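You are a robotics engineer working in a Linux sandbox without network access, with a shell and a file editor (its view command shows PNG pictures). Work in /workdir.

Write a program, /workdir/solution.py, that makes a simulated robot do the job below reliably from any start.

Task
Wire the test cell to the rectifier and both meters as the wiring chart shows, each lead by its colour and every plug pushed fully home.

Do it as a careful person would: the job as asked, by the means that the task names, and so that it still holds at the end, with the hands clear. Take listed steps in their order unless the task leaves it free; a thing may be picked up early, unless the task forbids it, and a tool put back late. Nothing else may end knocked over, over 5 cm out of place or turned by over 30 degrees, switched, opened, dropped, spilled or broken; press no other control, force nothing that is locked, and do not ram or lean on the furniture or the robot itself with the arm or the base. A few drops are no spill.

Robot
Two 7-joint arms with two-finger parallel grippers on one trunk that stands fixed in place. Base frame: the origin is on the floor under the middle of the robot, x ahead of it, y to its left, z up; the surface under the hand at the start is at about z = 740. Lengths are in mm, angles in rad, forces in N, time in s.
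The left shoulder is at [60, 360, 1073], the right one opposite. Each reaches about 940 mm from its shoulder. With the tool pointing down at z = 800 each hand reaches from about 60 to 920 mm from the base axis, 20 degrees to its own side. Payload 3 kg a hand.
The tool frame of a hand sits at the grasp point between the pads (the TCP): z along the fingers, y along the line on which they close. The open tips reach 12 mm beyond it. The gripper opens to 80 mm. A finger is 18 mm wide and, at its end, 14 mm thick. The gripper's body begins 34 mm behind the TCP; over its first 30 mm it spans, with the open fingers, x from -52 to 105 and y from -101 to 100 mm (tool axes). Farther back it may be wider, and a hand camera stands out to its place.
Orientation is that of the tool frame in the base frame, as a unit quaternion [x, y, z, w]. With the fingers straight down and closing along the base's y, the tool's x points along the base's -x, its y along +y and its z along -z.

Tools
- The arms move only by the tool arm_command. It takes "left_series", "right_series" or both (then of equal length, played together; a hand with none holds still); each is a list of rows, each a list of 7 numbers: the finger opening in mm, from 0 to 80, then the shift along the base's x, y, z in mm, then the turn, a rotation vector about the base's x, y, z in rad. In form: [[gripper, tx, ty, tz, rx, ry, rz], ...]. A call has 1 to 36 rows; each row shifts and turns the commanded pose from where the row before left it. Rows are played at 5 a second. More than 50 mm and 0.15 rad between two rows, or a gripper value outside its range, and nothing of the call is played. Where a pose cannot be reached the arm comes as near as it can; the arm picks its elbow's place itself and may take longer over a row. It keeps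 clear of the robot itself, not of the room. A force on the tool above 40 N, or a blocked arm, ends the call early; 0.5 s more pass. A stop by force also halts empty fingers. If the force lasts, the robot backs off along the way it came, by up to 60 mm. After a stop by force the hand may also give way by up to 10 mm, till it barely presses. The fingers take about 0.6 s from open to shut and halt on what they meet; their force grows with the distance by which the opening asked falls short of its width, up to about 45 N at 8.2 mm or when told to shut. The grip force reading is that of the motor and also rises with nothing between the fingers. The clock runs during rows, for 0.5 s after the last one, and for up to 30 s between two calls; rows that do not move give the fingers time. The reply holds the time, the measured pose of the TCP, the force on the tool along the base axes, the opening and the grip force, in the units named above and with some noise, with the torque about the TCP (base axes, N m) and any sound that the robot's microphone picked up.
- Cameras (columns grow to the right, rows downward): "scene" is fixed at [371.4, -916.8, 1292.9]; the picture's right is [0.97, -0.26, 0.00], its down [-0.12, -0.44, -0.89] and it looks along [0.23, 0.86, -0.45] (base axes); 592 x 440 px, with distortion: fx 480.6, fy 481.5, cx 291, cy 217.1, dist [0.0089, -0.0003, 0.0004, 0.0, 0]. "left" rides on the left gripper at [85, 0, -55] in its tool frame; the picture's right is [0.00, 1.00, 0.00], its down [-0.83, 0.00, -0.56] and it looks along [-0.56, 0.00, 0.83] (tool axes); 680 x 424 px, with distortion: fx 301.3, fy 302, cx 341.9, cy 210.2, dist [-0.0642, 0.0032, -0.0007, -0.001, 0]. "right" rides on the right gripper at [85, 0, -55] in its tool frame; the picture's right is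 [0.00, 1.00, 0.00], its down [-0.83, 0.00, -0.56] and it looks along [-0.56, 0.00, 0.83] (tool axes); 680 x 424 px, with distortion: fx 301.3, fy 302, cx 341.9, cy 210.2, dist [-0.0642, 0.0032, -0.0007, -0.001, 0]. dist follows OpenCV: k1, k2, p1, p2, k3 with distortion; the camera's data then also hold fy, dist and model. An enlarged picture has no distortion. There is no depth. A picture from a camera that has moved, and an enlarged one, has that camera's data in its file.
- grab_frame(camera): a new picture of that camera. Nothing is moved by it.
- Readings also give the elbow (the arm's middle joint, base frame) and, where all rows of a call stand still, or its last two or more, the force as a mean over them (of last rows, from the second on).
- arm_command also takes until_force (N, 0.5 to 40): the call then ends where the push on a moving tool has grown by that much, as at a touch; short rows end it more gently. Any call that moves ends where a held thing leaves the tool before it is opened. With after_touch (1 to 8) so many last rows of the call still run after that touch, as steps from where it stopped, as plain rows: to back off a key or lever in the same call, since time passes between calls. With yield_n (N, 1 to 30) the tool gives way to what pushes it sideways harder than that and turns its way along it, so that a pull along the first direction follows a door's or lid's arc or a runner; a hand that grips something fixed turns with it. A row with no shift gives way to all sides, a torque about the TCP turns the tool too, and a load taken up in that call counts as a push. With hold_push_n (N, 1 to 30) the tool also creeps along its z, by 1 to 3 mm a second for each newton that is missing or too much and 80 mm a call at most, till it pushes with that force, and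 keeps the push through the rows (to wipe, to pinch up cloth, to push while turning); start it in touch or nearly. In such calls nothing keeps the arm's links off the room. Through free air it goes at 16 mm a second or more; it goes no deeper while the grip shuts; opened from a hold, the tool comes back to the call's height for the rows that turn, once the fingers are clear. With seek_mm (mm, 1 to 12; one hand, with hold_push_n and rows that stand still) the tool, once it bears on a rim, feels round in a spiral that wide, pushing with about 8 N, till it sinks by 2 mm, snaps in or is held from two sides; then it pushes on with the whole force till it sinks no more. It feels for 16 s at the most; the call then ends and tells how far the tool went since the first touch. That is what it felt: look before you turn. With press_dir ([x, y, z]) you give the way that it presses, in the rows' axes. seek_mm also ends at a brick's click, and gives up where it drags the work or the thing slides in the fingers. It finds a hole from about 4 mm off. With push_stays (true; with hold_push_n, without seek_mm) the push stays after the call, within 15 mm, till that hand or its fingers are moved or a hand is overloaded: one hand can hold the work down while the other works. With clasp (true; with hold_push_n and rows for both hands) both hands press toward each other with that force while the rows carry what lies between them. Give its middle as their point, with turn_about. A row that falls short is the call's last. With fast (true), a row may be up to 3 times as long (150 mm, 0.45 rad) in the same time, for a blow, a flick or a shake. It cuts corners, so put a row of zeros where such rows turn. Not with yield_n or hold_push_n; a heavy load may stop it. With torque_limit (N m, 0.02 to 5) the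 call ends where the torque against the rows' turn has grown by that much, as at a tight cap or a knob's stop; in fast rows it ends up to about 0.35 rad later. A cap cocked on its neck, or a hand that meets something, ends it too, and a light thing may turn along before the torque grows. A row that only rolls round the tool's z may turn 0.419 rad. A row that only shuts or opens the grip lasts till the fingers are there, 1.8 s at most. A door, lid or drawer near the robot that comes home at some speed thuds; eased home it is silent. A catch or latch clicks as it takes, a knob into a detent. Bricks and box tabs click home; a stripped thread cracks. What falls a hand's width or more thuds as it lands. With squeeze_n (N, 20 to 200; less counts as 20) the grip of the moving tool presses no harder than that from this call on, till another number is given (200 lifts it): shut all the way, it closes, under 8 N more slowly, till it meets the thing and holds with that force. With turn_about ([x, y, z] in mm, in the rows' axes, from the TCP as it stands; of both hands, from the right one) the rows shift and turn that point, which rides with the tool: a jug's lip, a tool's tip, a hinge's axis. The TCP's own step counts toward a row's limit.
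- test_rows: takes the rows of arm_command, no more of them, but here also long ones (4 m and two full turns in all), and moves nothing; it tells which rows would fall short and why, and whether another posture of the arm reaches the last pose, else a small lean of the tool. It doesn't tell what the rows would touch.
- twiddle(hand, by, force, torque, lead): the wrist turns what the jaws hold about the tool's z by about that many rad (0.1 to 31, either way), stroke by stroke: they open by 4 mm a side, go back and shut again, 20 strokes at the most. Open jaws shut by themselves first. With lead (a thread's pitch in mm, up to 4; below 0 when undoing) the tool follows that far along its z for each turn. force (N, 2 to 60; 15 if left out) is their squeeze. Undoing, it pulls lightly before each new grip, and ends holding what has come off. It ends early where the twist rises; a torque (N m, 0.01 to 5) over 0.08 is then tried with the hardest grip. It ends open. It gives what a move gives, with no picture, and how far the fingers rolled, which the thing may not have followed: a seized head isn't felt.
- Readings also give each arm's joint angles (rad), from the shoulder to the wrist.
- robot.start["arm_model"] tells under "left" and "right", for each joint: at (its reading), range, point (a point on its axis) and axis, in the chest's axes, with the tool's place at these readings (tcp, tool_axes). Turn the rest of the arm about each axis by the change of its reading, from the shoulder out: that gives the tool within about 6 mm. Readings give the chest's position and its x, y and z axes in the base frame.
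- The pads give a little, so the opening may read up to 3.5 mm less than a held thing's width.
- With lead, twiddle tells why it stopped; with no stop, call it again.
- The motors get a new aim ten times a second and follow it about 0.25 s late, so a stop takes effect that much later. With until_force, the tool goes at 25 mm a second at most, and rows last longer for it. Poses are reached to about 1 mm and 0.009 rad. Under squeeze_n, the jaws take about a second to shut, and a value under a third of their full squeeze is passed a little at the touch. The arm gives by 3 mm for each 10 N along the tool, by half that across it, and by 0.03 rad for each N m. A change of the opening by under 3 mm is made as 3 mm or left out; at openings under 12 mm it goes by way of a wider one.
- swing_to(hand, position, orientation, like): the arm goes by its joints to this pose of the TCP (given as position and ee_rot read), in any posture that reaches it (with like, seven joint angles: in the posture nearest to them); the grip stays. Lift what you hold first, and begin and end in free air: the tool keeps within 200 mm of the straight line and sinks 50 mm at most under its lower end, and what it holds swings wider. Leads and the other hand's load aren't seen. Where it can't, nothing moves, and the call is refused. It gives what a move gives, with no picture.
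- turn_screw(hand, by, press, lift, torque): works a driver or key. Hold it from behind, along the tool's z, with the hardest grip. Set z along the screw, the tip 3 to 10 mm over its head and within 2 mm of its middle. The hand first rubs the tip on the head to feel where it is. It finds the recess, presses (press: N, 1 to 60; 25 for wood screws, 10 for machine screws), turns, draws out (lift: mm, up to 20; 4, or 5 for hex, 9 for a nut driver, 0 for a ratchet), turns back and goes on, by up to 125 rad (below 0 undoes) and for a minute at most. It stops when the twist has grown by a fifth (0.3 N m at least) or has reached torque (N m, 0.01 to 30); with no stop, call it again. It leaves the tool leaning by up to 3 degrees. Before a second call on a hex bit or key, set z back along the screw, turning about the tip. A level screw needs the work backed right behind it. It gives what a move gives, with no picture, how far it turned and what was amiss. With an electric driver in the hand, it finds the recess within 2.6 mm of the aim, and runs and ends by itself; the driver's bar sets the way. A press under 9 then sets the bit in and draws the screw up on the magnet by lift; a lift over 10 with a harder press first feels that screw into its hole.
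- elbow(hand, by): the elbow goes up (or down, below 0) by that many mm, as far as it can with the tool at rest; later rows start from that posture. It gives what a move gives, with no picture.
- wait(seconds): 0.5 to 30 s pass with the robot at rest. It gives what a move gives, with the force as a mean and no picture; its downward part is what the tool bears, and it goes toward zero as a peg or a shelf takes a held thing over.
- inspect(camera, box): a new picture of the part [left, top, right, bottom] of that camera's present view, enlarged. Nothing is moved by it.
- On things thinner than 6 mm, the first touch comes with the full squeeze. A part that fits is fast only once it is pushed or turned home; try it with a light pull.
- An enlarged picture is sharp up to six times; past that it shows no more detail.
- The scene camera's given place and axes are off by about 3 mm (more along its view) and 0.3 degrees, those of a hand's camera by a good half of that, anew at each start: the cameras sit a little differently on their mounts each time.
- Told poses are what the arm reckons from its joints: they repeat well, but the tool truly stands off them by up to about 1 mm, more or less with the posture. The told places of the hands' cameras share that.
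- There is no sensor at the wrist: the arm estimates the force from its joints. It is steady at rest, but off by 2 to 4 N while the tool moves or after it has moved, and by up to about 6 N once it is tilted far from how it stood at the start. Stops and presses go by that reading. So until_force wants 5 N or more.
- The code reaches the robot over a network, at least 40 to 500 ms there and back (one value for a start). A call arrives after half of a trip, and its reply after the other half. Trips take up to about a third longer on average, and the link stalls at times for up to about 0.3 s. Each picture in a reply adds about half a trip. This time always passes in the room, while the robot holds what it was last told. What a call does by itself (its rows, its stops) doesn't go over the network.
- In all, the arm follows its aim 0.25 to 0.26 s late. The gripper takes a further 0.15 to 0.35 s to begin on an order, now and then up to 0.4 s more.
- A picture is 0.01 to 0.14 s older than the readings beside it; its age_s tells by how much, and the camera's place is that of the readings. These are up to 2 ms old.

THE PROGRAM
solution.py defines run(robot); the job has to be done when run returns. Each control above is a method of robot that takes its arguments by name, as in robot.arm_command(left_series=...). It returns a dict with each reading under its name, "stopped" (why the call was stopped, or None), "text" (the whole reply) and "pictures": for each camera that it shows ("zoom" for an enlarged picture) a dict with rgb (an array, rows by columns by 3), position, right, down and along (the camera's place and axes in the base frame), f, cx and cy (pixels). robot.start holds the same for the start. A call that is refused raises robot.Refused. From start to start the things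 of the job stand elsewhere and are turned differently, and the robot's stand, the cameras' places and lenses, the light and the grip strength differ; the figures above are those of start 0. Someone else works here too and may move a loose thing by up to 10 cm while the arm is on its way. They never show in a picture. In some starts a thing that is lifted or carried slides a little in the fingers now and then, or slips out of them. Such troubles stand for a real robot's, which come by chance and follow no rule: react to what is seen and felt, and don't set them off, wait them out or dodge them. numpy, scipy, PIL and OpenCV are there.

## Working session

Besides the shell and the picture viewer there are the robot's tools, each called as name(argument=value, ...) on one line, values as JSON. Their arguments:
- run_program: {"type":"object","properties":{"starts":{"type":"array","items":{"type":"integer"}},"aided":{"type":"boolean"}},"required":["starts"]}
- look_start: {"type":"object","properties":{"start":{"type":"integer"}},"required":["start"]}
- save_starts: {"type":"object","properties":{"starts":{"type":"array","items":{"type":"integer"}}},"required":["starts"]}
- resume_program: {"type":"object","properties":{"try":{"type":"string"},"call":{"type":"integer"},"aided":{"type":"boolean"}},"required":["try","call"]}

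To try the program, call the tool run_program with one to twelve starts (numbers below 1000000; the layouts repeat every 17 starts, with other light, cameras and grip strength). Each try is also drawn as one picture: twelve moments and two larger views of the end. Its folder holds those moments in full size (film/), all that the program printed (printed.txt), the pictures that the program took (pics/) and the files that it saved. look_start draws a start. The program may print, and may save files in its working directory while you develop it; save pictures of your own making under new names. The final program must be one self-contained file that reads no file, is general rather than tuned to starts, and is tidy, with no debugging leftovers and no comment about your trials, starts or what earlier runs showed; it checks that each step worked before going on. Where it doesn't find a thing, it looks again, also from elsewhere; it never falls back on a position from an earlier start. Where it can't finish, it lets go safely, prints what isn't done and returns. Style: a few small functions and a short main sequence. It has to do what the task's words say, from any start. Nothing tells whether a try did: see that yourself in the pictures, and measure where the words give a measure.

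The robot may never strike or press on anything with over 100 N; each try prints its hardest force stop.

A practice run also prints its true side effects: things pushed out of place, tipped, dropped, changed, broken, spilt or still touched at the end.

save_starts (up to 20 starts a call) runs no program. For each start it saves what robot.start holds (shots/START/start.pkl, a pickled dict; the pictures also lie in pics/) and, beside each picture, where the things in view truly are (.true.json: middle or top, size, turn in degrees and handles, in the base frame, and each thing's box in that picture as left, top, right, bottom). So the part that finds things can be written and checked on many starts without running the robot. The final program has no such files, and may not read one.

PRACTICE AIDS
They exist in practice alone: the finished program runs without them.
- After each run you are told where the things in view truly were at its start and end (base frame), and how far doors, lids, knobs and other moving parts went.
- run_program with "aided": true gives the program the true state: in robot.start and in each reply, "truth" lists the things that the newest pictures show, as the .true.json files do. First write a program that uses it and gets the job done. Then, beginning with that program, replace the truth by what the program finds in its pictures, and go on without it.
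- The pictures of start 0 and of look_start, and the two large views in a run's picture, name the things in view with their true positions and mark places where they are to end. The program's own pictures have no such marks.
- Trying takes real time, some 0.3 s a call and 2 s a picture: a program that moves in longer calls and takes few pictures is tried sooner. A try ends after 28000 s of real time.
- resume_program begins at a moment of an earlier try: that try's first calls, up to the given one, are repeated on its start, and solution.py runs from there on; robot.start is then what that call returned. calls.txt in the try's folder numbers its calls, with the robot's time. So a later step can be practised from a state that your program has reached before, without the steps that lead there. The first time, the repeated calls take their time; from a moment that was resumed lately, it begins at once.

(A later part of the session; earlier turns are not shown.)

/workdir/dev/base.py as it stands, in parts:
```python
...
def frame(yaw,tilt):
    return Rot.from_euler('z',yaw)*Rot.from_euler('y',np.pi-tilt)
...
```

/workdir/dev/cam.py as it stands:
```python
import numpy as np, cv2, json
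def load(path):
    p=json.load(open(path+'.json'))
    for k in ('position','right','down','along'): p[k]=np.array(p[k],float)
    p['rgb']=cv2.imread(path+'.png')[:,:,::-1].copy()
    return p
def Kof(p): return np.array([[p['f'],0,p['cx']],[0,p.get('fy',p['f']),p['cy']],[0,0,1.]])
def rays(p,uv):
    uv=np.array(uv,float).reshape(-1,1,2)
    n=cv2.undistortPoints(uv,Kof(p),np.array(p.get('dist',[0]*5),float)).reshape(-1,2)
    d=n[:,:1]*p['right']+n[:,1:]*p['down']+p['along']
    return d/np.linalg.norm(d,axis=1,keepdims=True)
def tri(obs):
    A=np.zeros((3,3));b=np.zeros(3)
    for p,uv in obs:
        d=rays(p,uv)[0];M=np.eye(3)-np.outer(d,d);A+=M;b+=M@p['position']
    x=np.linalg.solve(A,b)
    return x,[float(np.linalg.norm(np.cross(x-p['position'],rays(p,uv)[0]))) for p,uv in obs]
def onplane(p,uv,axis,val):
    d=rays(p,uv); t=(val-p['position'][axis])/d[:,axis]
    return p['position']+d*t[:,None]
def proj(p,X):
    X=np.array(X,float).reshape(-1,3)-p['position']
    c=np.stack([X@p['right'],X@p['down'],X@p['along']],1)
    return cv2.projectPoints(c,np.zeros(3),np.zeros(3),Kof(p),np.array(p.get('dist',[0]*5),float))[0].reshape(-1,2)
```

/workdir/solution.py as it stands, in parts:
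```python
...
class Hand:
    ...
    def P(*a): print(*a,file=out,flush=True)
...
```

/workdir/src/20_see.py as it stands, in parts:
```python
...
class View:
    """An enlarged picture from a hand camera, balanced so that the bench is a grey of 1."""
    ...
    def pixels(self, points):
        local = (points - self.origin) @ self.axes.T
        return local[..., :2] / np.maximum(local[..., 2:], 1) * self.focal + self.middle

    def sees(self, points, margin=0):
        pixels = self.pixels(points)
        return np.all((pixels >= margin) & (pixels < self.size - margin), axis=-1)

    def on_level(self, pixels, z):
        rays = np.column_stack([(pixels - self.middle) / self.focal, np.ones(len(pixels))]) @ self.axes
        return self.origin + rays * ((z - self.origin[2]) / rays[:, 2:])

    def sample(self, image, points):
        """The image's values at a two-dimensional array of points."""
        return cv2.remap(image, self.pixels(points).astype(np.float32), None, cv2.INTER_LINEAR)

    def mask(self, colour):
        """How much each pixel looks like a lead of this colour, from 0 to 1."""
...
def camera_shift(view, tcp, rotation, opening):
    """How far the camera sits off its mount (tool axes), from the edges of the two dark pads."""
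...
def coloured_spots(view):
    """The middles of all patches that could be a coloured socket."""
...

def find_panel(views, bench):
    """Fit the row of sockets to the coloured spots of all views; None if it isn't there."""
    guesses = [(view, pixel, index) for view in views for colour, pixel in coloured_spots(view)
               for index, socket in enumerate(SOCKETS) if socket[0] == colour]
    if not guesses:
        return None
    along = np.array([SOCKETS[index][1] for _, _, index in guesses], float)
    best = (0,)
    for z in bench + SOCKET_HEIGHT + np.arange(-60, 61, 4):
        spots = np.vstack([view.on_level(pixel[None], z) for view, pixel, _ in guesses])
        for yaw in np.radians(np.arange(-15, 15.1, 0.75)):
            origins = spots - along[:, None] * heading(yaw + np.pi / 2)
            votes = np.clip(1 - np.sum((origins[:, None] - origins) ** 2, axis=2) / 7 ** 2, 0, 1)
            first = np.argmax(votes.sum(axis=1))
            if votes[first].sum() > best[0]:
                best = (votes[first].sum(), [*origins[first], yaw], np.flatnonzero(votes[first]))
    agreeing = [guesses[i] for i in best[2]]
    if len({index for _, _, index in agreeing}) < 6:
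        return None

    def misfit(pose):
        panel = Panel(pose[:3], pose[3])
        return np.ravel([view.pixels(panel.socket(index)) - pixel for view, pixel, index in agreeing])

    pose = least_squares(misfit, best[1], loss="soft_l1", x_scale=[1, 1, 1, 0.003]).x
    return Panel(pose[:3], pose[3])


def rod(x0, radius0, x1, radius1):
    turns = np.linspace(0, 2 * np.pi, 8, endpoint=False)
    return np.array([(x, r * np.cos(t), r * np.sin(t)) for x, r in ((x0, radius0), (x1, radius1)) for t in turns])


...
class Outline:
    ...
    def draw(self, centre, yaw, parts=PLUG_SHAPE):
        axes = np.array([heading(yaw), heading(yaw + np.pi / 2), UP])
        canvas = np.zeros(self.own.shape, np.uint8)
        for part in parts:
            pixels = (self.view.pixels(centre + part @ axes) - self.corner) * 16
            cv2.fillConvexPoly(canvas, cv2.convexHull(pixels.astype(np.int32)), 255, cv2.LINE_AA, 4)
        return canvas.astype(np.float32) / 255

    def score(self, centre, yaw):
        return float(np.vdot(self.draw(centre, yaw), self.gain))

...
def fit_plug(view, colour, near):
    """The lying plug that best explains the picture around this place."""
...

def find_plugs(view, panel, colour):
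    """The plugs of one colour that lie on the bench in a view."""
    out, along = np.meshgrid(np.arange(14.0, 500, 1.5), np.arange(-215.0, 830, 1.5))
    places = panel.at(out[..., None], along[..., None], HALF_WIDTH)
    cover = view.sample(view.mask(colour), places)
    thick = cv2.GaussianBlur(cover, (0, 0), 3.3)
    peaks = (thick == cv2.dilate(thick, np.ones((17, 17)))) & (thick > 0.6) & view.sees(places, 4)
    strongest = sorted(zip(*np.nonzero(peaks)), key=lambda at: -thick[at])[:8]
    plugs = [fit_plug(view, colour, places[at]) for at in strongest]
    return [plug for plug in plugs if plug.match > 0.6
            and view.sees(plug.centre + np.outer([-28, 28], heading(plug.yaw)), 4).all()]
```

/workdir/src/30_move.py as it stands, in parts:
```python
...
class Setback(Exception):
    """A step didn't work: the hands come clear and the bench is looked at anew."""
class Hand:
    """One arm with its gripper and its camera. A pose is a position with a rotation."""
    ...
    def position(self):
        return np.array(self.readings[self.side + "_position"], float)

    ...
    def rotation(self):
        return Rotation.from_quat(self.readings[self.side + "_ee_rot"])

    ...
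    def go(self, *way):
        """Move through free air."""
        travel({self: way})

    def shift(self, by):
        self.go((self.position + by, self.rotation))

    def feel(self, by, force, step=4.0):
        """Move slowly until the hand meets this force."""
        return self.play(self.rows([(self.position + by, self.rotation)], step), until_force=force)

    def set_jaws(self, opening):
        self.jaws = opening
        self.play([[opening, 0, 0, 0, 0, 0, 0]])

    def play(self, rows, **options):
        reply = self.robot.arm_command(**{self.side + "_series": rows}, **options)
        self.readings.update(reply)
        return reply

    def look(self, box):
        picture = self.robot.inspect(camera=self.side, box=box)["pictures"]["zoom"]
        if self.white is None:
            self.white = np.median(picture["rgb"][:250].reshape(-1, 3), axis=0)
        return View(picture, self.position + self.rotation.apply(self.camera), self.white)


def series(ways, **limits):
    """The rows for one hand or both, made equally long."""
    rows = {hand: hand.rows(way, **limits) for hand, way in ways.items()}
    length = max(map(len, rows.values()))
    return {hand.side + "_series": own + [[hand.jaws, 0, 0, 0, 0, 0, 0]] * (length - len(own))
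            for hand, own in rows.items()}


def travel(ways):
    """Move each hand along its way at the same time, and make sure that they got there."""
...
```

```bash
cd /workdir && python3 - <<'E'
import re,collections
T=collections.defaultdict(str)
for f in ('runs/006_start0/log.txt','runs/006_start10/log.txt'):
    for l in open(f):
        if l.startswith('plugs'): continue
        s,x,y,yaw=l.split()[:4]
        c='.' if 'None \'every row' in l else 'J' if 'at its end' in l else 'S' if 'stretched' in l else 'M' if 'meet' in l else '?'
        T[s,int(x),int(y)]+=c
print('yaw -150..150')
for s in ('left','right'):
    for x in (400,520,660): print(s,x,' '.join(f'{y}:{T[s,x,y]}' for (a,b,y) in T if a==s and b==x))
E
```

```text
yaw -150..150
left 400 -150:.........JJ 0:.........JJ 150:..........J 300:........... 450:...........
left 520 -150:........JJJ 0:.........JJ 150:..........J 300:........... 450:...........
left 660 -150:S......SJJJ 0:.........JJ 150:..........J 300:..........J 450:...........
right 400 150:JJ......... 0:JJ......... -150:J.......... -300:........... -450:...........
right 520 150:JJJ........ 0:JJ......... -150:J.......... -300:........... -450:...........
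right 660 150:JJJS......S 0:JJ......... -150:J.......... -300:J.......... -450:...........
```

```bash
cd /workdir && cat > src/10_head.py <<'E'
"""Wire the test cell: each lead joins the two sockets of its colour, as the chart shows.

The hand cameras find the row of sockets and the loose plugs. The leads are wired one by one,
the nearest first; plugs that lie too close to the instruments, or where another lead is going
to hang, are moved beforehand. The bench is looked at anew after every step.
Lengths are in mm, angles in rad, forces in N.
"""
import itertools
from dataclasses import dataclass, field, replace

import cv2
import numpy as np
from numpy.linalg import norm
from scipy.optimize import least_squares
from scipy.spatial.transform import Rotation

UP = np.array([0.0, 0.0, 1.0])
DEG = np.pi / 180
BENCH = 740.0               # roughly; the true level is felt

# The leads, and their sockets along the row of instruments, counted from the voltmeter's end.
HUES = {"red": 2, "orange": 25, "yellow": 48, "blue": 222}
COLOURS = [*HUES, "black"]
CABLES = {"red": 280, "orange": 300, "yellow": 360, "blue": 280, "black": 500}
SOCKETS = [("yellow", 0), ("blue", 54), ("blue", 135), ("yellow", 193), ("black", 251),
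           ("orange", 309), ("orange", 390), ("red", 444), ("red", 542), ("black", 622)]
SOCKET_HEIGHT = 48.0
BOARD = (-55.0, 700.0)      # along the row: what the instruments and their board take up
WORKPLACE = (-225.0, 825.0)  # along the row: the part of the bench that belongs to this job
LOOP = 200.0                # how far a wired lead hangs out in front of its sockets

# A plug: its square body, the pin ahead of it and the sleeve behind it.
HALF_WIDTH, HALF_BODY, PIN, SLEEVE = 6.5, 15.0, 18.0, 10.0

# The hand, in its tool frame.
CAMERA = np.array([85.0, 0.0, -55.0])
HEEL = np.array([9.0, 0.0, 12.0])       # the fingers' lowest edge while the hand leans forward
TILT = 28 * DEG                         # the lean at which the hand clears both bench and instruments


def heading(yaw):
    return np.array([np.cos(yaw), np.sin(yaw), 0.0])


def level_axes(yaw):
    """Ahead, to the left and up, as rows."""
    return np.array([heading(yaw), heading(yaw + np.pi / 2), UP])


def wrap(angle):
    return (angle + np.pi) % (2 * np.pi) - np.pi


def attitude(yaw, tilt=TILT):
    """The tool's orientation when it faces yaw, its fingers leaning forward by tilt."""
    return Rotation.from_euler("z", yaw) * Rotation.from_euler("y", np.pi - tilt)


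def grid(*axes):
    return np.array(list(itertools.product(*axes)), float)


def climb(score, start, steps, rounds=4):
    """Local search for the best score, halving the steps each round."""
    best, top = np.array(start, float), score(np.array(start, float))
    moves = np.vstack([np.diag(steps), -np.diag(steps)])
    for _ in range(rounds):
        for _ in range(12):
            scores = [score(best + move) for move in moves]
            if max(scores) <= top:
                break
            best, top = best + moves[np.argmax(scores)], max(scores)
        moves = moves / 2
    return best, top


def sockets_of(colour):
    return [index for index, socket in enumerate(SOCKETS) if socket[0] == colour]


@dataclass
class Panel:
    """The row of instruments: its first socket and the way that plugs go in."""
    origin: np.ndarray
    yaw: float

    @property
    def bench(self):
        return self.origin[2] - SOCKET_HEIGHT

    def at(self, out, along, height):
        """The point so far in front of the faces, along the row and above the bench."""
        return (self.origin - out * heading(self.yaw) + along * heading(self.yaw + np.pi / 2)
                + (height - SOCKET_HEIGHT) * UP)

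    def local(self, points):
        """The inverse of at()."""
        return (points - self.origin) @ level_axes(self.yaw).T * (-1, 1, 1) + SOCKET_HEIGHT * UP

    def socket(self, index):
        return self.at(0, SOCKETS[index][1], SOCKET_HEIGHT)


@dataclass
class Plug:
    """A loose plug: the middle of its body, the way its pin points, and where it belongs."""
    colour: str
    centre: np.ndarray
    yaw: float
    match: float
    socket: int = None
E
python3 - <<'E'
s=open('/workdir/src/20_see.py').read()
a=s.index('def find_panel'); b=s.index('def rod(')
s=s[:a]+'''def find_panel(views, levels):
    """Fit the row of sockets to the coloured spots, on one of these bench levels; None if it isn't there."""
    guesses = [(view, pixel, index) for view in views for colour, pixel in coloured_spots(view)
               for index in sockets_of(colour)]
    if not guesses:
        return None
    along = np.array([SOCKETS[index][1] for _, _, index in guesses], float)
    most, panel, voters = 0, None, []
    for z in np.add(levels, SOCKET_HEIGHT):
        spots = np.vstack([view.on_level(pixel[None], z) for view, pixel, _ in guesses])
        for yaw in np.arange(-15, 15.1, 0.75) * DEG:
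            origins = spots - along[:, None] * heading(yaw + np.pi / 2)
            votes = np.clip(1 - np.sum((origins[:, None] - origins) ** 2, axis=2) / 7 ** 2, 0, 1)
            first = np.argmax(votes.sum(axis=1))
            if votes[first].sum() > most:
                most, panel, voters = votes[first].sum(), Panel(origins[first], yaw), np.flatnonzero(votes[first])
    agreeing = [guesses[i] for i in voters]
    if len({index for _, _, index in agreeing}) < 6:
        return None

    def shifted(by):
        return Panel(panel.origin + [by[0], by[1], 0], panel.yaw + by[2])

    def misfit(by):
        return np.ravel([view.pixels(shifted(by).socket(index)) - pixel for view, pixel, index in agreeing])

    return shifted(least_squares(misfit, np.zeros(3), loss="soft_l1", x_scale=[1, 1, 0.003]).x)


'''+s[b:]
s=s.replace('''        axes = np.array([heading(yaw), heading(yaw + np.pi / 2), UP])
        canvas''','''        canvas''').replace("centre + part @ axes) - self.corner","centre + part @ level_axes(yaw)) - self.corner")
a=s.index('def find_plugs')
s=s[:a]+'''CELL = 1.5
CHART = np.stack(np.meshgrid(np.arange(-45, 490, CELL), np.arange(*WORKPLACE, CELL), indexing="ij"), axis=-1)


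def on_board(out, along):
    return (out < 14) & (along > BOARD[0]) & (along < BOARD[1])


def from_above(view, panel, colour):
    """The bench's cells as points, and how much of this colour the view shows on each."""
    places = panel.at(CHART[..., :1], CHART[..., 1:], HALF_WIDTH)
    return places, view.sample(view.mask(colour), places) * ~on_board(CHART[..., 0], CHART[..., 1])


def find_plugs(view, panel, colour):
    """The plugs of one colour that lie on the bench in a view."""
    places, cover = from_above(view, panel, colour)
    thick = cv2.GaussianBlur(cover, (0, 0), 3.3)
    peaks = (thick == cv2.dilate(thick, np.ones((17, 17)))) & (thick > 0.55) & view.sees(places, 4)
    strongest = sorted(zip(*np.nonzero(peaks)), key=lambda at: -thick[at])[:8]
    plugs = [fit_plug(view, colour, places[at]) for at in strongest]
    return [plug for plug in plugs if plug.match > 0.62 and not on_board(*panel.local(plug.centre)[:2])
            and view.sees(plug.centre + np.outer([-28, 28], heading(plug.yaw)), 4).all()]
'''
open('/workdir/src/20_see.py','w').write(s)
E
cat >> src/30_move.py <<'E'


def reachable(ways):
    reply = next(iter(ways)).robot.test_rows(**series(ways, step=np.inf, turn=np.inf))
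    return "every row is in reach" in reply["text"]


def raised(pose, by):
    return pose[0] + by * UP, pose[1]


def placing(point, held, rotation):
    """The pose that brings a point of the tool frame to a point of the room."""
    return point - rotation.apply(held), rotation
E
cat > src/40_plan.py <<'E'


# ---------------------------------------------------------------- planning

HAND_SHAPE = np.vstack([grid((-20, 20), np.linspace(-102, 102, 13), (-34,)),
                        grid((-32, 32), np.linspace(-102, 102, 13), (-70, -100)),
                        grid((-51, 97), (-25, 0, 25), (-47,))])
PLUG_PLAN = np.vstack([grid((-15, -5, 5, 15), (-6, 6), (0,)), grid((-22, 24, 32), (0,), (0,))])
CARRY_HEIGHT = 75.0
GOOD_GRIP = 4.0             # a grip that costs more than this isn't tried


@dataclass
class Job:
    """What is known so far."""
    hands: list
    panel: Panel
    order: list = None                              # the colours, as they are to be wired
    home: set = field(default_factory=set)          # the sockets that have their plug
    plugs: list = field(default_factory=list)       # the loose plugs of the latest survey
    cover: dict = field(default_factory=dict)       # for each colour, where it lies on the bench
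    tried: list = field(default_factory=list)       # the heels' places and yaws of earlier attempts
    laid_aside: list = field(default_factory=list)  # the sockets whose plugs were moved out of the way

    def open_sockets(self, colour):
        return [index for index in sockets_of(colour) if index not in self.home]

    def parking(self, busy):
        """The way on which the idle hand makes room."""
        return {hand: [(np.array([430, hand.sign * 470, self.panel.bench + 360]), attitude(0, 0))]
                for hand in self.hands if hand is not busy}


@dataclass
class Grip:
    """A way to take a plug: the heel's place, the hand's yaw and the opening to come with."""
    heel: np.ndarray
    yaw: float
    jaws: float
    backwards: bool
    cost: float

    @property
    def pose(self):
        return placing(self.heel, HEEL, attitude(self.yaw))


def fits(job, pose, jaws, margin=4.0):
    """Whether the hand in this pose keeps off the instruments, the seated plugs and the neighbours."""
    fingers = [(x, side * (jaws / 2 + thick), z) for x, z, outer in ((-9, 12, 14), (9, 12, 14), (-10, -20, 22))
               for side in (-1, 1) for thick in (0, outer)]
    out, along, height = job.panel.local(pose[0] + pose[1].apply(np.vstack([HAND_SHAPE, fingers]))).T
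    blocked = (along > BOARD[0]) & (along < BOARD[1]) & (out < margin + 10 * (height < 11))
    blocked |= (along < WORKPLACE[0]) & (out < 110) | (along > WORKPLACE[1]) | (out < -70)
    for index in job.home:
        blocked |= (np.abs(along - SOCKETS[index][1]) < 14) & (out < 42 + margin) & (height < 58)
    return not blocked.any()


def cables_in(job, colour, origin, yaw, ahead, half_width):
    """The share of a rectangle on the bench that leads of other colours cover."""
    points = origin + grid(np.arange(*ahead, 2.0), np.arange(-half_width, half_width, 2.0), (0,)) @ level_axes(yaw)
    cells = ((job.panel.local(points)[:, :2] - CHART[0, 0]) / CELL).round().astype(int)
    rows, columns = np.clip(cells, 0, np.subtract(CHART.shape[:2], 1)).T
    return np.max([job.cover[other][rows, columns] for other in COLOURS if other != colour], axis=0).mean()


def plugs_in(job, socket, origin, yaw, ahead, half_width):
    """How many loose plugs, but for the one of this socket, reach into a rectangle on the bench."""
    outlines = [(other.centre + PLUG_PLAN @ level_axes(other.yaw) - origin) @ level_axes(yaw).T
                for other in job.plugs if other.socket != socket]
    return sum(np.any((x > ahead[0]) & (x < ahead[1]) & (np.abs(y) < half_width)) for x, y, _ in map(np.transpose, outlines))


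def repeats(job, heel, yaw):
    return sum(norm(heel - place) < 10 and abs(wrap(yaw - earlier)) < 20 * DEG for place, earlier in job.tried)


def grip_at(job, plug, offset, backwards=False):
    """The grip that is turned by offset from the plug's axis; the closing jaws turn the plug into line."""
    yaw, skew = wrap(plug.yaw + offset + np.pi * backwards), abs(offset) / DEG
    jaws = 22 + 0.66 * skew
    heel = plug.centre - (HALF_BODY - min(skew, 45) / 6.5) * heading(yaw)
    swept = (heel, yaw, (-7, 17), jaws / 2 + 16)
    cables = cables_in(job, plug.colour, *swept)
    heel[2] = job.panel.bench + (5.0 if cables > 0.01 else 3.0)
    cost = ((skew / 35) ** 2 + max(0, abs(wrap(yaw - job.panel.yaw)) / DEG - 45) / 60 + 6 * cables
            + GOOD_GRIP * plugs_in(job, plug.socket, *swept) + 1.5 * repeats(job, heel, yaw) + backwards)
    return Grip(heel, yaw, jaws, backwards, cost)


def grips(job, plug, ways_round=(False,)):
    """All grips on a plug that there is room for, the best first."""
    found = [grip_at(job, plug, offset * DEG, backwards) for backwards in ways_round
             for offset in (0, -15, 15, -30, 30, -42, 42, -54, 54)]
    return sorted((grip for grip in found if grip.cost < GOOD_GRIP and fits(job, grip.pose, grip.jaws)),
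                  key=lambda grip: grip.cost)


def held_middle(job, grip):
    """Where the middle of the plug's body sits in the tool frame, if the grip goes as planned."""
    middle = grip.heel + HALF_BODY * heading(grip.yaw)
    middle[2] = job.panel.bench + HALF_WIDTH
    return grip.pose[1].inv().apply(middle - grip.pose[0])


def carrying_way(job, start, goal):
    """Up, across and down to the goal, first backing away if there is no room to turn; or None."""
    lifted, above = (raised(pose, job.panel.bench + CARRY_HEIGHT + 12 - pose[0][2]) for pose in (start, goal))
    out, along, height = job.panel.local(lifted[0])
    twist = (above[1] * lifted[1].inv()).as_rotvec()
    for corner in (lifted[0], job.panel.at(max(out, 130), along, height)):
        between = [(corner + share * (above[0] - corner), Rotation.from_rotvec(share * twist) * lifted[1])
                   for share in np.linspace(0, 1, 12)]
        if all(fits(job, pose, 12) for pose in [*between, goal]):
            return [lifted, *([] if corner is lifted[0] else [between[0]]), above, goal]
    return None


def hands_for(job, *points):
    """Both hands, the one first on whose side the points lie."""
    return sorted(job.hands, key=lambda hand: -hand.sign * sum(point[1] for point in points))


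def first_route(job, options):
    """The first hand, grip and goal that work, of a list of grips with their goals; or None."""
    roomy = ((grip, goal, carrying_way(job, grip.pose, goal)) for grip, goal in options)
    for grip, goal, way in itertools.islice((option for option in roomy if option[2]), 8):
        for hand in hands_for(job, grip.heel, goal[0]):
            if reachable({hand: [raised(grip.pose, 150), grip.pose, *way], **job.parking(hand)}):
                return hand, grip, goal
    return None


def facing_socket(job, index, middle, gap, lift=0.0):
    """The pose that holds the pin's tip this gap away from a socket."""
    point = job.panel.at(gap + PIN + HALF_BODY, SOCKETS[index][1], SOCKET_HEIGHT + lift)
    return placing(point, middle, attitude(job.panel.yaw))


def route_to_socket(job, plug):
    return first_route(job, [(grip, facing_socket(job, plug.socket, held_middle(job, grip), 55, -20))
                             for grip in grips(job, plug)])


def under_loop(job, colour, point, socket=None):
    """Whether a point, or the way from it to a socket, lies where this lead hangs once it is wired."""
    out, along, _ = job.panel.local(point)
    ends = [along, along if socket is None else SOCKETS[socket][1]]
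    low, high = (SOCKETS[index][1] for index in sockets_of(colour))
    return out < LOOP and max(ends) > low - 35 and min(ends) < high + 35


def in_the_way(job, plug):
    """Whether a lead that is to be wired before this plug's would trap it."""
    return any(job.open_sockets(colour) and under_loop(job, colour, plug.centre, plug.socket)
               for colour in job.order[:job.order.index(plug.colour)])


def resting_places(job, plug):
    """Free places in front of a plug's socket, as costs with plugs that lie there; the best first."""
    partner, = set(sockets_of(plug.colour)) - {plug.socket}
    side = np.sign(plug.socket - partner)
    anchor = job.panel.at(40, SOCKETS[partner][1], 0)
    places = []
    for out, aside, turn in grid(range(140, 350, 25), range(-75, 76, 25), (50, 80, 110)):
        centre = job.panel.at(out, SOCKETS[plug.socket][1] + side * aside, HALF_WIDTH)
        there = replace(plug, centre=centre, yaw=job.panel.yaw + side * turn * DEG)
        if partner in job.home and norm(centre - anchor) > CABLES[plug.colour] - 90:
            continue
        around = (centre, there.yaw, (-35, 40), 30)
        loops = sum(under_loop(job, colour, centre - 25 * heading(there.yaw - np.pi * (turn < 90)) * 0 + 25 * heading(job.panel.yaw))
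                    for colour in job.order[:job.order.index(plug.colour)])
        cost = (out / 100 + abs(aside - 25) / 100 + turn / 60 + 3 * loops + 2 * (norm(centre - plug.centre) < 30)
                + 12 * cables_in(job, plug.colour, *around) + 3 * plugs_in(job, plug.socket, *around))
        places.append((cost, there))
    return sorted(places, key=lambda place: place[0])


def route_aside(job, plug):
    places = resting_places(job, plug)
    best_by_yaw = {there.yaw: (cost, there) for cost, there in reversed(places)}.values()
    options = [(grip.cost + cost + 2 * grip.backwards * (abs(there.yaw) < 60 * DEG), grip,
                placing(there.centre + 2 * UP, held_middle(job, grip), attitude(there.yaw + np.pi * grip.backwards)))
               for grip in grips(job, plug, (False, True)) for cost, there in best_by_yaw]
    return first_route(job, [option[1:] for option in sorted(options, key=lambda option: option[0])])


def hook_pose(job, plug, yaw):
    """The shut fingers' pose behind a plug, or as far over it as there is room for; with the shortfall."""
    askew = plug.yaw - yaw
    behind = HALF_BODY * abs(np.cos(askew)) + HALF_WIDTH * abs(np.sin(askew)) + 6
    for short, tilt in grid(range(0, 15), (28, 32, 35)):
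        pose = placing(plug.centre + (behind - short) * heading(yaw) + 0.5 * UP, HEEL, attitude(yaw, tilt * DEG))
        if fits(job, pose, 0, margin=3):
            return pose, short
    return None, None


def best_rake(job, plug):
    """The hand, yaw and length of the stroke after which the plug is best to take; or None."""
    strokes = []
    for yaw in job.panel.yaw + DEG * np.array([0, -25, 25, -50, 50, -80, 80]):
        pose, short = hook_pose(job, plug, yaw)
        for length in (30, 45, 60, 80, 100, 125) if pose else ():
            moved = replace(plug, centre=plug.centre - length * heading(yaw))
            if fits(job, (pose[0] - length * heading(yaw), pose[1]), 0, margin=3):
                cost = (min([grip.cost for grip in grips(job, moved)] + [2 * GOOD_GRIP]) + length / 60 + short / 6
                        + abs(yaw - job.panel.yaw) + repeats(job, plug.centre, yaw)
                        + 2 * plugs_in(job, plug.socket, plug.centre, yaw, (-length - 10, 30), 20))
                strokes.append((cost, yaw, length, pose))
    for _, yaw, length, pose in sorted(strokes, key=lambda stroke: stroke[0])[:6]:
        for hand in hands_for(job, plug.centre):
            way = [raised(pose, 150), pose, (pose[0] - length * heading(yaw), pose[1])]
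            if reachable({hand: way, **job.parking(hand)}):
                return hand, yaw, length
    return None
E
sed -i 's/centre - 25 \* heading(there.yaw - np.pi \* (turn < 90)) \* 0 + 25 \* heading(job.panel.yaw)/centre + 25 * heading(job.panel.yaw)/' src/40_plan.py
cat > src/50_do.py <<'E'


# ---------------------------------------------------------------- working

LOOKOUTS = [(200, 225, 340), (120, 150, 300), (260, 300, 300), (300, 180, 340)]    # out, aside, height


def find_workplace(hands):
    """Calibrate both cameras on their own fingers and find the instruments, looking around if need be."""
    for hand in hands:
        view = hand.look([120, 130, 560, 404])
        hand.camera, hand.white = CAMERA + camera_shift(view, hand.position, hand.rotation, hand.opening), None
    for x, y in ((None, None), (540, 240), (440, 260), (620, 240), (540, 420)):
        if x:
            travel({hand: [(np.array([x, hand.sign * y, BENCH + 360]), attitude(0, 0))] for hand in hands})
        panel = find_panel([hand.look([20, 0, 660, 399]) for hand in hands], BENCH + np.arange(-60, 61, 4))
        if panel:
            return Job(hands, panel)
    return None


def survey(job, lookout=LOOKOUTS[0]):
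    """Lift both hands clear and note where the loose plugs and the cables lie."""
    out, aside, height = lookout
    middle = SOCKETS[-1][1] / 2
    travel({hand: [raised((hand.position, hand.rotation), max(0, job.panel.bench + 170 - hand.position[2])),
                   (job.panel.at(out, middle + hand.sign * aside, height), attitude(job.panel.yaw, -8 * DEG))]
            for hand in job.hands})
    for hand in job.hands:
        hand.white = None
    views = [hand.look([100, 0, 580, 299]) for hand in job.hands]
    note_bench(job, views)
    return views


def note_bench(job, views):
    job.plugs = []
    for colour in COLOURS:
        left, right = (from_above(view, job.panel, colour)[1] for view in views)
        job.cover[colour] = np.where(CHART[..., 1] > SOCKETS[-1][1] / 2, left, right)
        sockets, plugs = job.open_sockets(colour), []
        seen = [plug for view in views for plug in find_plugs(view, job.panel, colour)] if sockets else []
        for plug in sorted(seen, key=lambda plug: -plug.match):
            if len(plugs) < len(sockets) and all(norm(plug.centre - other.centre) > 15 for other in plugs):
                plugs.append(plug)
        pairing = min(itertools.permutations(sockets), key=lambda order: sum(
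            norm(plug.centre - job.panel.socket(index)) ** 2 for plug, index in zip(plugs, order)))
        job.plugs += [replace(plug, socket=index) for plug, index in zip(plugs, pairing)]


def feel_bench(job):
    """Touch a bare spot of the bench for its level, and fit the row of sockets to that."""
    views = survey(job)
    spots = [job.panel.at(out, along, 0) for out, along in grid((260, 200, 320, 380), range(0, 700, 100))]
    spot = min(spots, key=lambda spot: cables_in(job, None, spot, job.panel.yaw, (-25, 25), 30))
    hand, pose = hands_for(job, spot)[0], placing(spot, HEEL, attitude(job.panel.yaw, 15 * DEG))
    hand.jaws = 0
    travel({hand: [raised(pose, 80), raised(pose, 20)], **job.parking(hand)})
    if hand.feel(-36 * UP, 6, step=3)["stopped"]:
        job.panel = find_panel(views, [(hand.position + hand.rotation.apply(HEEL))[2]]) or job.panel


def look_closely(job, hand, plug, pose):
    """Hover over a pose near a plug, and find the plug again from there."""
    travel({hand: [raised(pose, 150), raised(pose, 70)], **job.parking(hand)})
    seen = fit_plug(hand.look([170, 60, 510, 272]), plug.colour, plug.centre)
    if seen.match < 0.65 or norm(seen.centre - plug.centre) > 14 or abs(wrap(seen.yaw - plug.yaw)) > 25 * DEG:
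        raise Setback(f"the {plug.colour} plug isn't where it was")
    return replace(seen, socket=plug.socket)


def rake(job, plug, hand, yaw, length):
    """Hook the shut fingers behind a plug and draw it out; where they land on top, they roll it out."""
    job.tried.append((plug.centre, yaw))
    hand.jaws = 0
    pose, _ = hook_pose(job, look_closely(job, hand, plug, hook_pose(job, plug, yaw)[0]), yaw)
    if pose is None:
        raise Setback("there is no room for the fingers")
    hand.go(raised(pose, 14))
    hand.feel(-14 * UP, 6, step=3)
    over = hand.position[2] - pose[0][2]
    if over > 9:
        raise Setback("the hand met something on its way down")
    pressed = (hand.position - min(over, 3) * UP, hand.rotation)
    hand.play(hand.rows([pressed, (pose[0] - 12 * heading(yaw), pose[1])], step=4)
              + [[0, *(-(length - 6) / 8 * heading(yaw)), 0, 0, 0]] * 8)
    hand.shift(4 * heading(yaw) + 30 * UP)


def take(job, plug, hand, grip):
    """Grip a plug by its body. Gives the middle of the body in the tool frame."""
    job.tried.append((grip.heel, grip.yaw))
    hand.jaws = grip.jaws
    seen = look_closely(job, hand, plug, grip.pose)
    grip = grip_at(job, seen, wrap(grip.yaw - seen.yaw - np.pi * grip.backwards), grip.backwards)
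    if not fits(job, grip.pose, hand.jaws, margin=1.5):
        raise Setback("there is no room for the hand")
    hand.go(raised(grip.pose, 16))
    hand.feel(grip.pose[0] - hand.position, 7)
    grip.heel[2] = (hand.position + hand.rotation.apply(HEEL))[2]
    if grip.heel[2] > job.panel.bench + 8:
        raise Setback("the hand met something on its way down")
    hand.set_jaws(0)
    if not 10.5 < hand.opening < 13.5:
        raise Setback(f"the grip on the {plug.colour} plug is not good")
    return held_middle(job, grip)


def carry(job, hand, goal):
    way = carrying_way(job, (hand.position, hand.rotation), goal)
    if way is None:
        raise Setback("there is no room to turn the plug")
    hand.go(*way)
    if hand.opening < 10.5:
        raise Setback("the plug slipped out")


def lay_aside(job, plug, hand, grip, goal):
    take(job, plug, hand, grip)
    carry(job, hand, raised(goal, 8))
    hand.feel(-8 * UP, 7)
    hand.set_jaws(36)
    job.laid_aside.append(plug.socket)


def push_home(job, hand, index, middle):
    """Feed the held plug's pin into its socket and push until it snaps. Tells whether it did."""
    ahead = heading(job.panel.yaw)
    for _ in range(2):
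        hand.go(facing_socket(job, index, middle, 9))
    replies = [hand.feel(18 * ahead, 12, step=3)]
    if replies[-1]["stopped"]:
        replies.append(hand.play([[0] * 7] * 2, hold_push_n=20, press_dir=ahead.tolist(), seek_mm=5))
    for force in (24, 35):
        short = (facing_socket(job, index, middle, -PIN)[0] - hand.position) @ ahead
        if short > 13 or any("snap" in reply["text"] for reply in replies):
            break
        replies.append(hand.feel((short + 18) * ahead, force, step=2))
    return any("snap" in reply["text"] for reply in replies)


def plug_in(job, plug, hand, grip, goal):
    middle = take(job, plug, hand, grip)
    carry(job, hand, facing_socket(job, plug.socket, middle, 55, -20))
    hand.look([262, 240, 422, 400])
    if not push_home(job, hand, plug.socket, middle):
        raise Setback(f"the {plug.colour} plug didn't snap in")
    job.home.add(plug.socket)
    hand.set_jaws(30)
    hand.shift(45 * UP - 20 * heading(job.panel.yaw))


def let_go(job):
    """Put down whatever a hand still holds, away from the instruments, and open it."""
    for hand in job.hands:
        out, along, height = job.panel.local(hand.position)
        if hand.jaws == 0 and hand.opening > 2:
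            if height > 30:
                hand.play(hand.rows([(job.panel.at(max(out, 110), along, height), hand.rotation)], step=20))
                hand.feel(-(height - 21) * UP, 7, step=5)
            hand.set_jaws(hand.opening + 20)


def make_room(job, plug, by_hand=True):
    """Bring a plug to a better place: carried if it can be taken, else raked. Tells whether there was a way."""
    route = route_aside(job, plug)
    if route:
        lay_aside(job, plug, *route)
        return True
    stroke = best_rake(job, plug)
    if stroke:
        rake(job, plug, *stroke)
    return bool(stroke)


def next_step(job):
    """Do the most pressing thing for the plugs in sight. Tells whether there was one to do."""
    def slack(plug):
        return min([CABLES[plug.colour] - norm(other.centre - job.panel.socket(plug.socket))
                    for other in job.plugs if other.colour == plug.colour and other is not plug] + [0])

    in_turn = sorted(job.plugs, key=lambda plug: (job.order.index(plug.colour), bool(grips(job, plug)), -slack(plug)))
    for plug in reversed(in_turn):
        if in_the_way(job, plug) and job.laid_aside.count(plug.socket) < 2 and make_room(job, plug):
            return True
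    for plug in in_turn:
        route = route_to_socket(job, plug)
        if route:
            plug_in(job, plug, *route)
        if route or make_room(job, plug):
            return True
    return False


def wiring_order(job):
    """The nearest lead first, so that none is dragged over another; the long black one spans the rest."""
    def distance(colour):
        return np.mean([job.panel.local(plug.centre)[0] for plug in job.plugs if plug.colour == colour] or [LOOP])

    return sorted(HUES, key=distance) + ["black"]


def check_seats(job):
    for index in sorted(job.home):
        hand = hands_for(job, job.panel.socket(index) - job.panel.at(0, SOCKETS[-1][1] / 2, 0))[0]
        local = (hand.rotation.inv().apply(job.panel.at(15, SOCKETS[index][1], SOCKET_HEIGHT) - hand.position) - hand.camera) @ np.array([[0, 1, 0], [-.83, 0, -.56], [-.56, 0, .83]]).T
        u, v = local[:2] / local[2] * 301 + (341, 211)
        hand.look([int(u - 50), int(v - 35), int(u + 50), int(v + 35)])


def wire(job):
    feel_bench(job)
    lookout = 0
    for _ in range(45):
        try:
            survey(job, LOOKOUTS[lookout % len(LOOKOUTS)])
            job.order = job.order or wiring_order(job)
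            if len(job.home) == len(SOCKETS):
                check_seats(job)
                return
            lookout = 0 if next_step(job) else lookout + 1
            if lookout > 4:
                return
        except Setback:
            let_go(job)


def run(robot):
    readings = dict(robot.start)
    job = find_workplace([Hand(robot, side, readings) for side in ("left", "right")])
    if job is None:
        print("Not done: the instruments were not found.")
        return
    wire(job)
    missing = [SOCKETS[index][0] for index in range(len(SOCKETS)) if index not in job.home]
    print("Not plugged in: " + ", ".join(missing) if missing else "All ten plugs are home.")
E
cat > dev/trace.py <<'E'


# ---- dev tracing
import pickle, sys, time, traceback
np.set_printoptions(precision=1, suppress=True, linewidth=200)
_plain_run = run
_T = dict(n=0, t=0, job=None, log=None, rec=None, depth=0)
def _P(*a):
    print(f"[{_T['n']:3d} {_T['t']:5.0f}]", *a, file=_T['log'], flush=True)
def _fmt(x):
    job = _T['job']
    if isinstance(x, Plug):
        o = job.panel.local(x.centre) if job else x.centre
        return f"{x.colour[:3]}{'' if x.socket is None else x.socket}({o[0]:.0f},{o[1]:.0f},{x.yaw / DEG:.0f}°,{x.match:.2f})"
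    if isinstance(x, Grip): return f"grip({x.yaw / DEG:.0f}°,j{x.jaws:.0f},h{x.heel[2] - job.panel.bench:.1f},{'BACK,' * x.backwards}c{x.cost:.1f})"
    if isinstance(x, Hand): return x.side[0].upper()
    if isinstance(x, (Job, View)): return ''
    if isinstance(x, tuple) and len(x) == 2 and isinstance(x[1], Rotation):
        o = job.panel.local(x[0]); a = x[1].apply([0, 1, 0]); return f"pose({o[0]:.0f},{o[1]:.0f},{o[2]:.0f},{np.arctan2(-a[0], a[1]) / DEG:.0f}°)"
    if isinstance(x, (list, tuple)): return '[' + ' '.join(map(_fmt, x)) + ']'
    if isinstance(x, float): return f"{x:.2f}"
    return str(x)
def _trace(name, result):
    f = globals().get(name)
    if f is None: return
    def g(*a, **k):
        if a and isinstance(a[0], Job): _T['job'] = a[0]
        if not result: _P(name.upper(), *filter(None, map(_fmt, a)))
        try: r = f(*a, **k)
        except Setback as e:
            if not getattr(e, 'told', 0): _P('  SETBACK in', name, e); e.told = 1
            raise
        if name == 'survey': _P('survey', *map(_fmt, a[0].plugs), 'home', sorted(a[0].home), '' if a[0].order is None else ''.join(c[:3] + ' ' for c in a[0].order))
        elif name == 'feel_bench': _P('panel', a[0].panel)
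        elif result: _P('  ' + name, _fmt(r))
        return r
    globals()[name] = g
for _n in ('plug_in', 'lay_aside', 'rake', 'let_go', 'reseat', 'pull_cable'): _trace(_n, False)
for _n in ('survey', 'feel_bench', 'look_closely', 'take', 'push_home', 'camera_shift', 'see_held', 'see_socket', 'seat_gap'): _trace(_n, True)
class _Spy:
    def __init__(s, robot): s._r = robot; s.start = robot.start; s.Refused = robot.Refused
    def __getattr__(s, name):
        def call(**kw):
            r = getattr(s._r, name)(**kw); _T['n'] += 1; _T['t'] = r.get('time', _T['t'])
            fr = sys._getframe(1); who = []
            while fr and len(who) < 8: who.append(fr.f_code.co_name); fr = fr.f_back
            meta = None
            if name == 'inspect':
                h = sys._getframe(1).f_locals['self']; job = _T['job']
                meta = dict(side=h.side, pos=h.position, quat=h.rotation.as_quat(), camera=h.camera, white=h.white, opening=h.opening,
                            panel=job and (job.panel.origin, job.panel.yaw), home=job and sorted(job.home))
            slim = {k: v for k, v in r.items() if k != 'pictures'}
            slim['pictures'] = {c: {k: v for k, v in p.items() if k != 'rgb'} for c, p in (r.get('pictures') or {}).items()}
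            if _T['rec']: pickle.dump(dict(n=_T['n'], name=name, kw=kw, reply=slim, who=who, meta=meta), _T['rec']); _T['rec'].flush()
            if name != 'inspect' and name != 'test_rows':
                extra = [l[:110].replace('the force on the tool changed by as much as was asked; the commanded pose now lies on the', 'force') for l in r['text'].split('\n') if not l.startswith(('left_', 'right_', 'chest', 'time', 'right joints', 'left joints', 'stops so far'))]
                side = 'left' if 'left_series' in kw or kw.get('hand') == 'left' else 'right'
                if (extra or 'until_force' in kw or 'set_jaws' in who) and _T['job']:
                    _P('    ', side[0], _T['job'].panel.local(np.array(r[side + '_position'])), 'F', r[side + '_force'], 'o', r[side + '_opening'], {k: v for k, v in kw.items() if k in ('until_force', 'seek_mm')} or '', *[e[:100] for e in extra])
            elif name == 'test_rows' and 'every row' not in r['text']: _P('     test', r['text'][:100])
            return r
        return call
def run(robot, log=None):
    _T['log'] = log or open('log.txt', 'w'); _T['rec'] = None if log else open('calls.pkl', 'wb')
    try: _plain_run(_Spy(robot))
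    except Exception: _P(traceback.format_exc()); raise
    _P('END', _T['job'] and sorted(_T['job'].home))
E
cat > dev/build.sh <<'E'
#!/bin/sh
# dev/build.sh [final]
cd /workdir
if [ "$1" = final ]; then cat src/*.py > solution.py; else cat src/*.py dev/trace.py > solution.py; fi
python3 -c "import solution" && wc -l solution.py
E
chmod +x dev/build.sh; dev/build.sh
cat > dev/t6.py <<'E'
# offline planner check on the survey pictures of run 004
import sys,glob,pickle,time,re; sys.path.insert(0,'dev'); sys.path.insert(0,'.')
import cam, solution as S
from solution import *
S._T['log']=sys.stdout
class R:
    def test_rows(s,**k): return dict(text='every row is in reach')
for i in map(int,sys.argv[1:]):
    fs=sorted(glob.glob(f'runs/004_start{i}/pics/*zoom.png')); P=[cam.load(f[:-4]) for f in fs]
    views=[View(p,p['position'],np.median(p['rgb'][:250].reshape(-1,3),axis=0)) for p in P[:2]]
    panel=find_panel(views,[740.]); st=pickle.load(open(f'shots/{i}/start.pkl','rb'))
    job=Job([Hand(R(),s,st) for s in ('left','right')],panel); S._T['job']=job
    t=time.process_time(); note_bench(job,views); job.order=wiring_order(job); print(i,job.order,round(time.process_time()-t,1))
    for p in job.plugs:
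        t=time.process_time(); g=grips(job,p); w=in_the_way(job,p); r=route_aside(job,p) if w else route_to_socket(job,p)
        print('  ',S._fmt(p),'WAY' if w else '',S._fmt(r) if r else ('rake',S._fmt(best_rake(job,p))),round(time.process_time()-t,1))
E
python3 dev/t6.py 0 7 8
```

```text
906 solution.py
0 ['blue', 'red', 'yellow', 'orange', 'black'] 0.9
   red7(75,329,-97°,0.86)  [L grip(-43°,j58,h5.0,c2.9) pose(101,444,41,-0°)] 0.0
   red8(38,652,79°,0.83)  ('rake', '[L -0.01 60]') 0.1
   ora6(140,586,87°,0.91) WAY [L grip(72°,j32,h3.0,c0.7) pose(148,380,20,50°)] 0.1
   ora5(156,242,-93°,0.91)  [R grip(-93°,j22,h5.0,c1.0) pose(101,309,41,-0°)] 0.0
   yel3(195,294,104°,0.90)  [R grip(89°,j32,h3.0,c0.9) pose(101,193,39,-0°)] 0.0
   yel0(93,-99,-76°,0.89)  [R grip(-61°,j32,h3.0,c0.5) pose(101,0,39,-0°)] 0.0
   blu2(34,220,95°,0.88)  ('rake', '[R -0.01 45]') 0.1
   blu1(2,-104,-81°,0.82)  ('rake', '[R -0.01 45]') 0.1
   bla9(98,733,90°,0.82)  [L grip(60°,j42,h3.0,c1.0) pose(101,622,39,-0°)] 0.0
   bla4(91,187,-87°,0.80) WAY [R grip(-57°,j42,h3.0,c0.9) pose(248,236,20,-50°)] 0.2Traceback (most recent call last):
  File "/workdir/dev/t6.py", line 13, in <module>
    t=time.process_time(); note_bench(job,views); job.order=wiring_order(job); print(i,job.order,round(time.process_time()-t,1))
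                           ~~~~~~~~~~^^^^^^^^^^^
  File "/workdir/solution.py", line 642, in note_bench
    left, right = (from_above(view, job.panel, colour)[1] for view in views)
    ^^^^^^^^^^^
  File "/workdir/solution.py", line 642, in <genexpr>
    left, right = (from_above(view, job.panel, colour)[1] for view in views)
                   ~~~~~~~~~~^^^^^^^^^^^^^^^^^^^^^^^^^
  File "/workdir/solution.py", line 279, in from_above
    places = panel.at(CHART[..., :1], CHART[..., 1:], HALF_WIDTH)
             ^^^^^^^^
AttributeError: 'NoneType' object has no attribute 'at'
```

run_program(starts=[0,1,6,10])

```text
start 0: the program ran to its end; ended at 281 s after 178 calls; force stops 0; side effects: none; picture: runs/007_start0/film.png
truly, at the start (base frame, mm): black lead middle [646.0, 122.0, 743.0]; black plug middle [644.0, 399.0, 746.0], turned 93.0 degrees; black plug middle [650.0, -155.0, 746.0], turned 91.0 degrees; yellow lead middle [598.0, -240.0, 743.0]; yellow plug middle [546.0, -39.0, 746.0], turned 105.0 degrees; yellow plug middle [649.0, -440.0, 746.0], turned 172.0 degrees; orange lead middle [594.0, 76.0, 743.0]; orange plug middle [602.0, 253.0, 746.0], turned 18.0 degrees; orange plug middle [586.0, -101.0, 746.0], turned 156.0 degrees; blue lead middle [723.0, -279.0, 743.0]; blue plug middle [707.0, -113.0, 746.0], turned 115.0 degrees; blue plug middle [739.0, -445.0, 746.0], turned 67.0 degrees; red lead middle [682.0, 153.0, 743.0]; red plug middle [705.0, 319.0, 746.0], turned 79.0 degrees; red plug middle [667.0, -13.0, 746.0], turned 118.0 degrees; masking cap middle [536.0, 530.0, 768.0], turned -90.0 degrees
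truly, at the end (base frame, mm): black lead middle [557.0, 121.0, 744.0]; black plug middle [645.0, 379.0, 746.0], turned 106.0 degrees; black plug middle [486.0, -139.0, 746.0], turned -116.0 degrees; yellow lead middle [510.0, -226.0, 743.0]; yellow plug middle [531.0, -44.0, 746.0], turned -175.0 degrees; yellow plug middle [366.0, -357.0, 746.0], turned 44.0 degrees; orange lead middle [519.0, 14.0, 745.0]; orange plug middle [610.0, 29.0, 747.0], turned 142.0 degrees; orange plug middle [608.0, -66.0, 746.0], turned 50.0 degrees; blue lead middle [479.0, -292.0, 743.0]; blue plug middle [600.0, -178.0, 746.0], turned 83.0 degrees; blue plug middle [340.0, -383.0, 746.0], turned -6.0 degrees; red lead middle [682.0, 153.0, 743.0]; red plug middle [705.0, 319.0, 746.0], turned 79.0 degrees; red plug middle [667.0, -13.0, 746.0], turned 118.0 degrees; masking cap middle [536.0, 530.0, 768.0], turned -90.0 degrees
Not plugged in: yellow, blue, blue, yellow, black, orange, orange, red, red, black

start 1: the program ran to its end; ended at 420 s after 287 calls; force stops 0; side effects: none; picture: runs/007_start1/film.png
truly, at the start (base frame, mm): black lead middle [497.0, 107.0, 743.0]; black plug middle [519.0, 383.0, 746.0], turned 88.0 degrees; black plug middle [474.0, -169.0, 746.0], turned 96.0 degrees; yellow lead middle [566.0, 53.0, 743.0]; yellow plug middle [611.0, 255.0, 746.0], turned 75.0 degrees; yellow plug middle [520.0, -149.0, 746.0], turned 98.0 degrees; orange lead middle [573.0, 220.0, 744.0]; orange plug middle [572.0, 397.0, 746.0], turned 142.0 degrees; orange plug middle [583.0, 43.0, 747.0], turned -85.0 degrees; blue lead middle [637.0, -140.0, 743.0]; blue plug middle [639.0, 27.0, 746.0], turned 171.0 degrees; blue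 plug middle [636.0, -307.0, 746.0], turned 148.0 degrees; red lead middle [705.0, 283.0, 743.0]; red plug middle [699.0, 449.0, 746.0], turned -78.0 degrees; red plug middle [711.0, 116.0, 746.0], turned -159.0 degrees
truly, at the end (base frame, mm): black lead middle [631.0, 225.0, 767.0]; black plug middle [730.0, 385.0, 788.0], turned 122.0 degrees; black plug middle [729.0, 25.0, 761.0], turned -63.0 degrees; yellow lead middle [643.0, -117.0, 765.0]; yellow plug middle [730.0, -44.0, 788.0], turned -107.0 degrees; yellow plug middle [730.0, -237.0, 788.0], turned 90.0 degrees; orange lead middle [634.0, 113.0, 771.0]; orange plug middle [730.0, 153.0, 788.0], turned -90.0 degrees; orange plug middle [730.0, 72.0, 788.0], turned -90.0 degrees; blue lead middle [638.0, -144.0, 775.0]; blue plug middle [730.0, -102.0, 788.0], turned 45.0 degrees; blue plug middle [730.0, -183.0, 788.0], turned -114.0 degrees; red lead middle [645.0, 264.0, 772.0]; red plug middle [730.0, 305.0, 788.0], turned -27.0 degrees; red plug middle [730.0, 207.0, 788.0], turned 91.0 degrees
Not plugged in: black

start 6: the program ran to its end; ended at 393 s after 279 calls; force stops 0; side effects: none; picture: runs/007_start6/film.png
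truly, at the start (base frame, mm): black lead middle [515.0, 92.0, 743.0]; black plug middle [564.0, 365.0, 746.0], turned 82.0 degrees; black plug middle [465.0, -180.0, 746.0], turned 93.0 degrees; yellow lead middle [556.0, -116.0, 743.0]; yellow plug middle [579.0, 90.0, 746.0], turned 84.0 degrees; yellow plug middle [532.0, -322.0, 746.0], turned 151.0 degrees; orange lead middle [543.0, 55.0, 743.0]; orange plug middle [557.0, 232.0, 746.0], turned 16.0 degrees; orange plug middle [529.0, -121.0, 746.0], turned 154.0 degrees; blue lead middle [589.0, -239.0, 743.0]; blue plug middle [590.0, -72.0, 746.0], turned 171.0 degrees; blue plug middle [589.0, -406.0, 746.0], turned 148.0 degrees; red lead middle [620.0, 92.0, 743.0]; red plug middle [614.0, 259.0, 746.0], turned -78.0 degrees; red plug middle [626.0, -74.0, 746.0], turned -159.0 degrees
truly, at the end (base frame, mm): black lead middle [572.0, 99.0, 761.0]; black plug middle [680.0, 285.0, 788.0], turned 87.0 degrees; black plug middle [680.0, -86.0, 788.0], turned -96.0 degrees; yellow lead middle [584.0, -229.0, 763.0]; yellow plug middle [680.0, -144.0, 788.0], turned -44.0 degrees; yellow plug middle [680.0, -337.0, 788.0], turned 87.0 degrees; orange lead middle [584.0, 14.0, 771.0]; orange plug middle [680.0, 53.0, 788.0], turned 21.0 degrees; orange plug middle [680.0, -28.0, 788.0], turned 152.0 degrees; blue lead middle [588.0, -249.0, 773.0]; blue plug middle [680.0, -202.0, 788.0], turned 6.0 degrees; blue plug middle [680.0, -283.0, 788.0], turned 127.0 degrees; red lead middle [589.0, 154.0, 774.0]; red plug middle [680.0, 205.0, 788.0], turned 58.0 degrees; red plug middle [680.0, 107.0, 788.0], turned 105.0 degrees
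All ten plugs are home.

start 10: the program ran to its end; ended at 609 s after 362 calls; force stops 22, the hardest at 62 N; side effects: tc red lead is still touched; picture: runs/007_start10/film.png
truly, at the start (base frame, mm): black lead middle [430.0, -13.0, 743.0]; black plug middle [452.0, 263.0, 746.0], turned 88.0 degrees; black plug middle [408.0, -289.0, 746.0], turned 96.0 degrees; yellow lead middle [658.0, 4.0, 743.0]; yellow plug middle [660.0, 210.0, 746.0], turned 82.0 degrees; yellow plug middle [682.0, -201.0, 746.0], turned 103.0 degrees; orange lead middle [609.0, 136.0, 743.0]; orange plug middle [629.0, 312.0, 746.0], turned -12.0 degrees; orange plug middle [592.0, -40.0, 746.0], turned 169.0 degrees; blue lead middle [620.0, -121.0, 743.0]; blue plug middle [622.0, 46.0, 746.0], turned 170.0 degrees; blue plug middle [617.0, -288.0, 746.0], turned 149.0 degrees; red lead middle [694.0, 175.0, 743.0]; red plug middle [683.0, 342.0, 746.0], turned -76.0 degrees; red plug middle [706.0, 8.0, 746.0], turned -157.0 degrees
truly, at the end (base frame, mm): black lead middle [430.0, -13.0, 743.0]; black plug middle [452.0, 263.0, 746.0], turned 88.0 degrees; black plug middle [408.0, -289.0, 746.0], turned 96.0 degrees; yellow lead middle [630.0, -182.0, 770.0]; yellow plug middle [730.0, -94.0, 788.0], turned 90.0 degrees; yellow plug middle [730.0, -287.0, 788.0], turned -80.0 degrees; orange lead middle [599.0, 46.0, 759.0]; orange plug middle [640.0, 132.0, 746.0], turned -59.0 degrees; orange plug middle [730.0, 22.0, 788.0], turned 121.0 degrees; blue lead middle [638.0, -196.0, 774.0]; blue plug middle [730.0, -152.0, 788.0], turned 2.0 degrees; blue plug middle [730.0, -233.0, 788.0], turned 174.0 degrees; red lead middle [665.0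, 198.0, 840.0]; red plug middle [730.0, 255.0, 788.0], turned -91.0 degrees; red plug middle [729.0, 157.0, 789.0], turned 84.0 degrees; masking cap middle [624.0, 580.0, 768.0], turned -90.0 degrees
Not plugged in: black, orange, black
```

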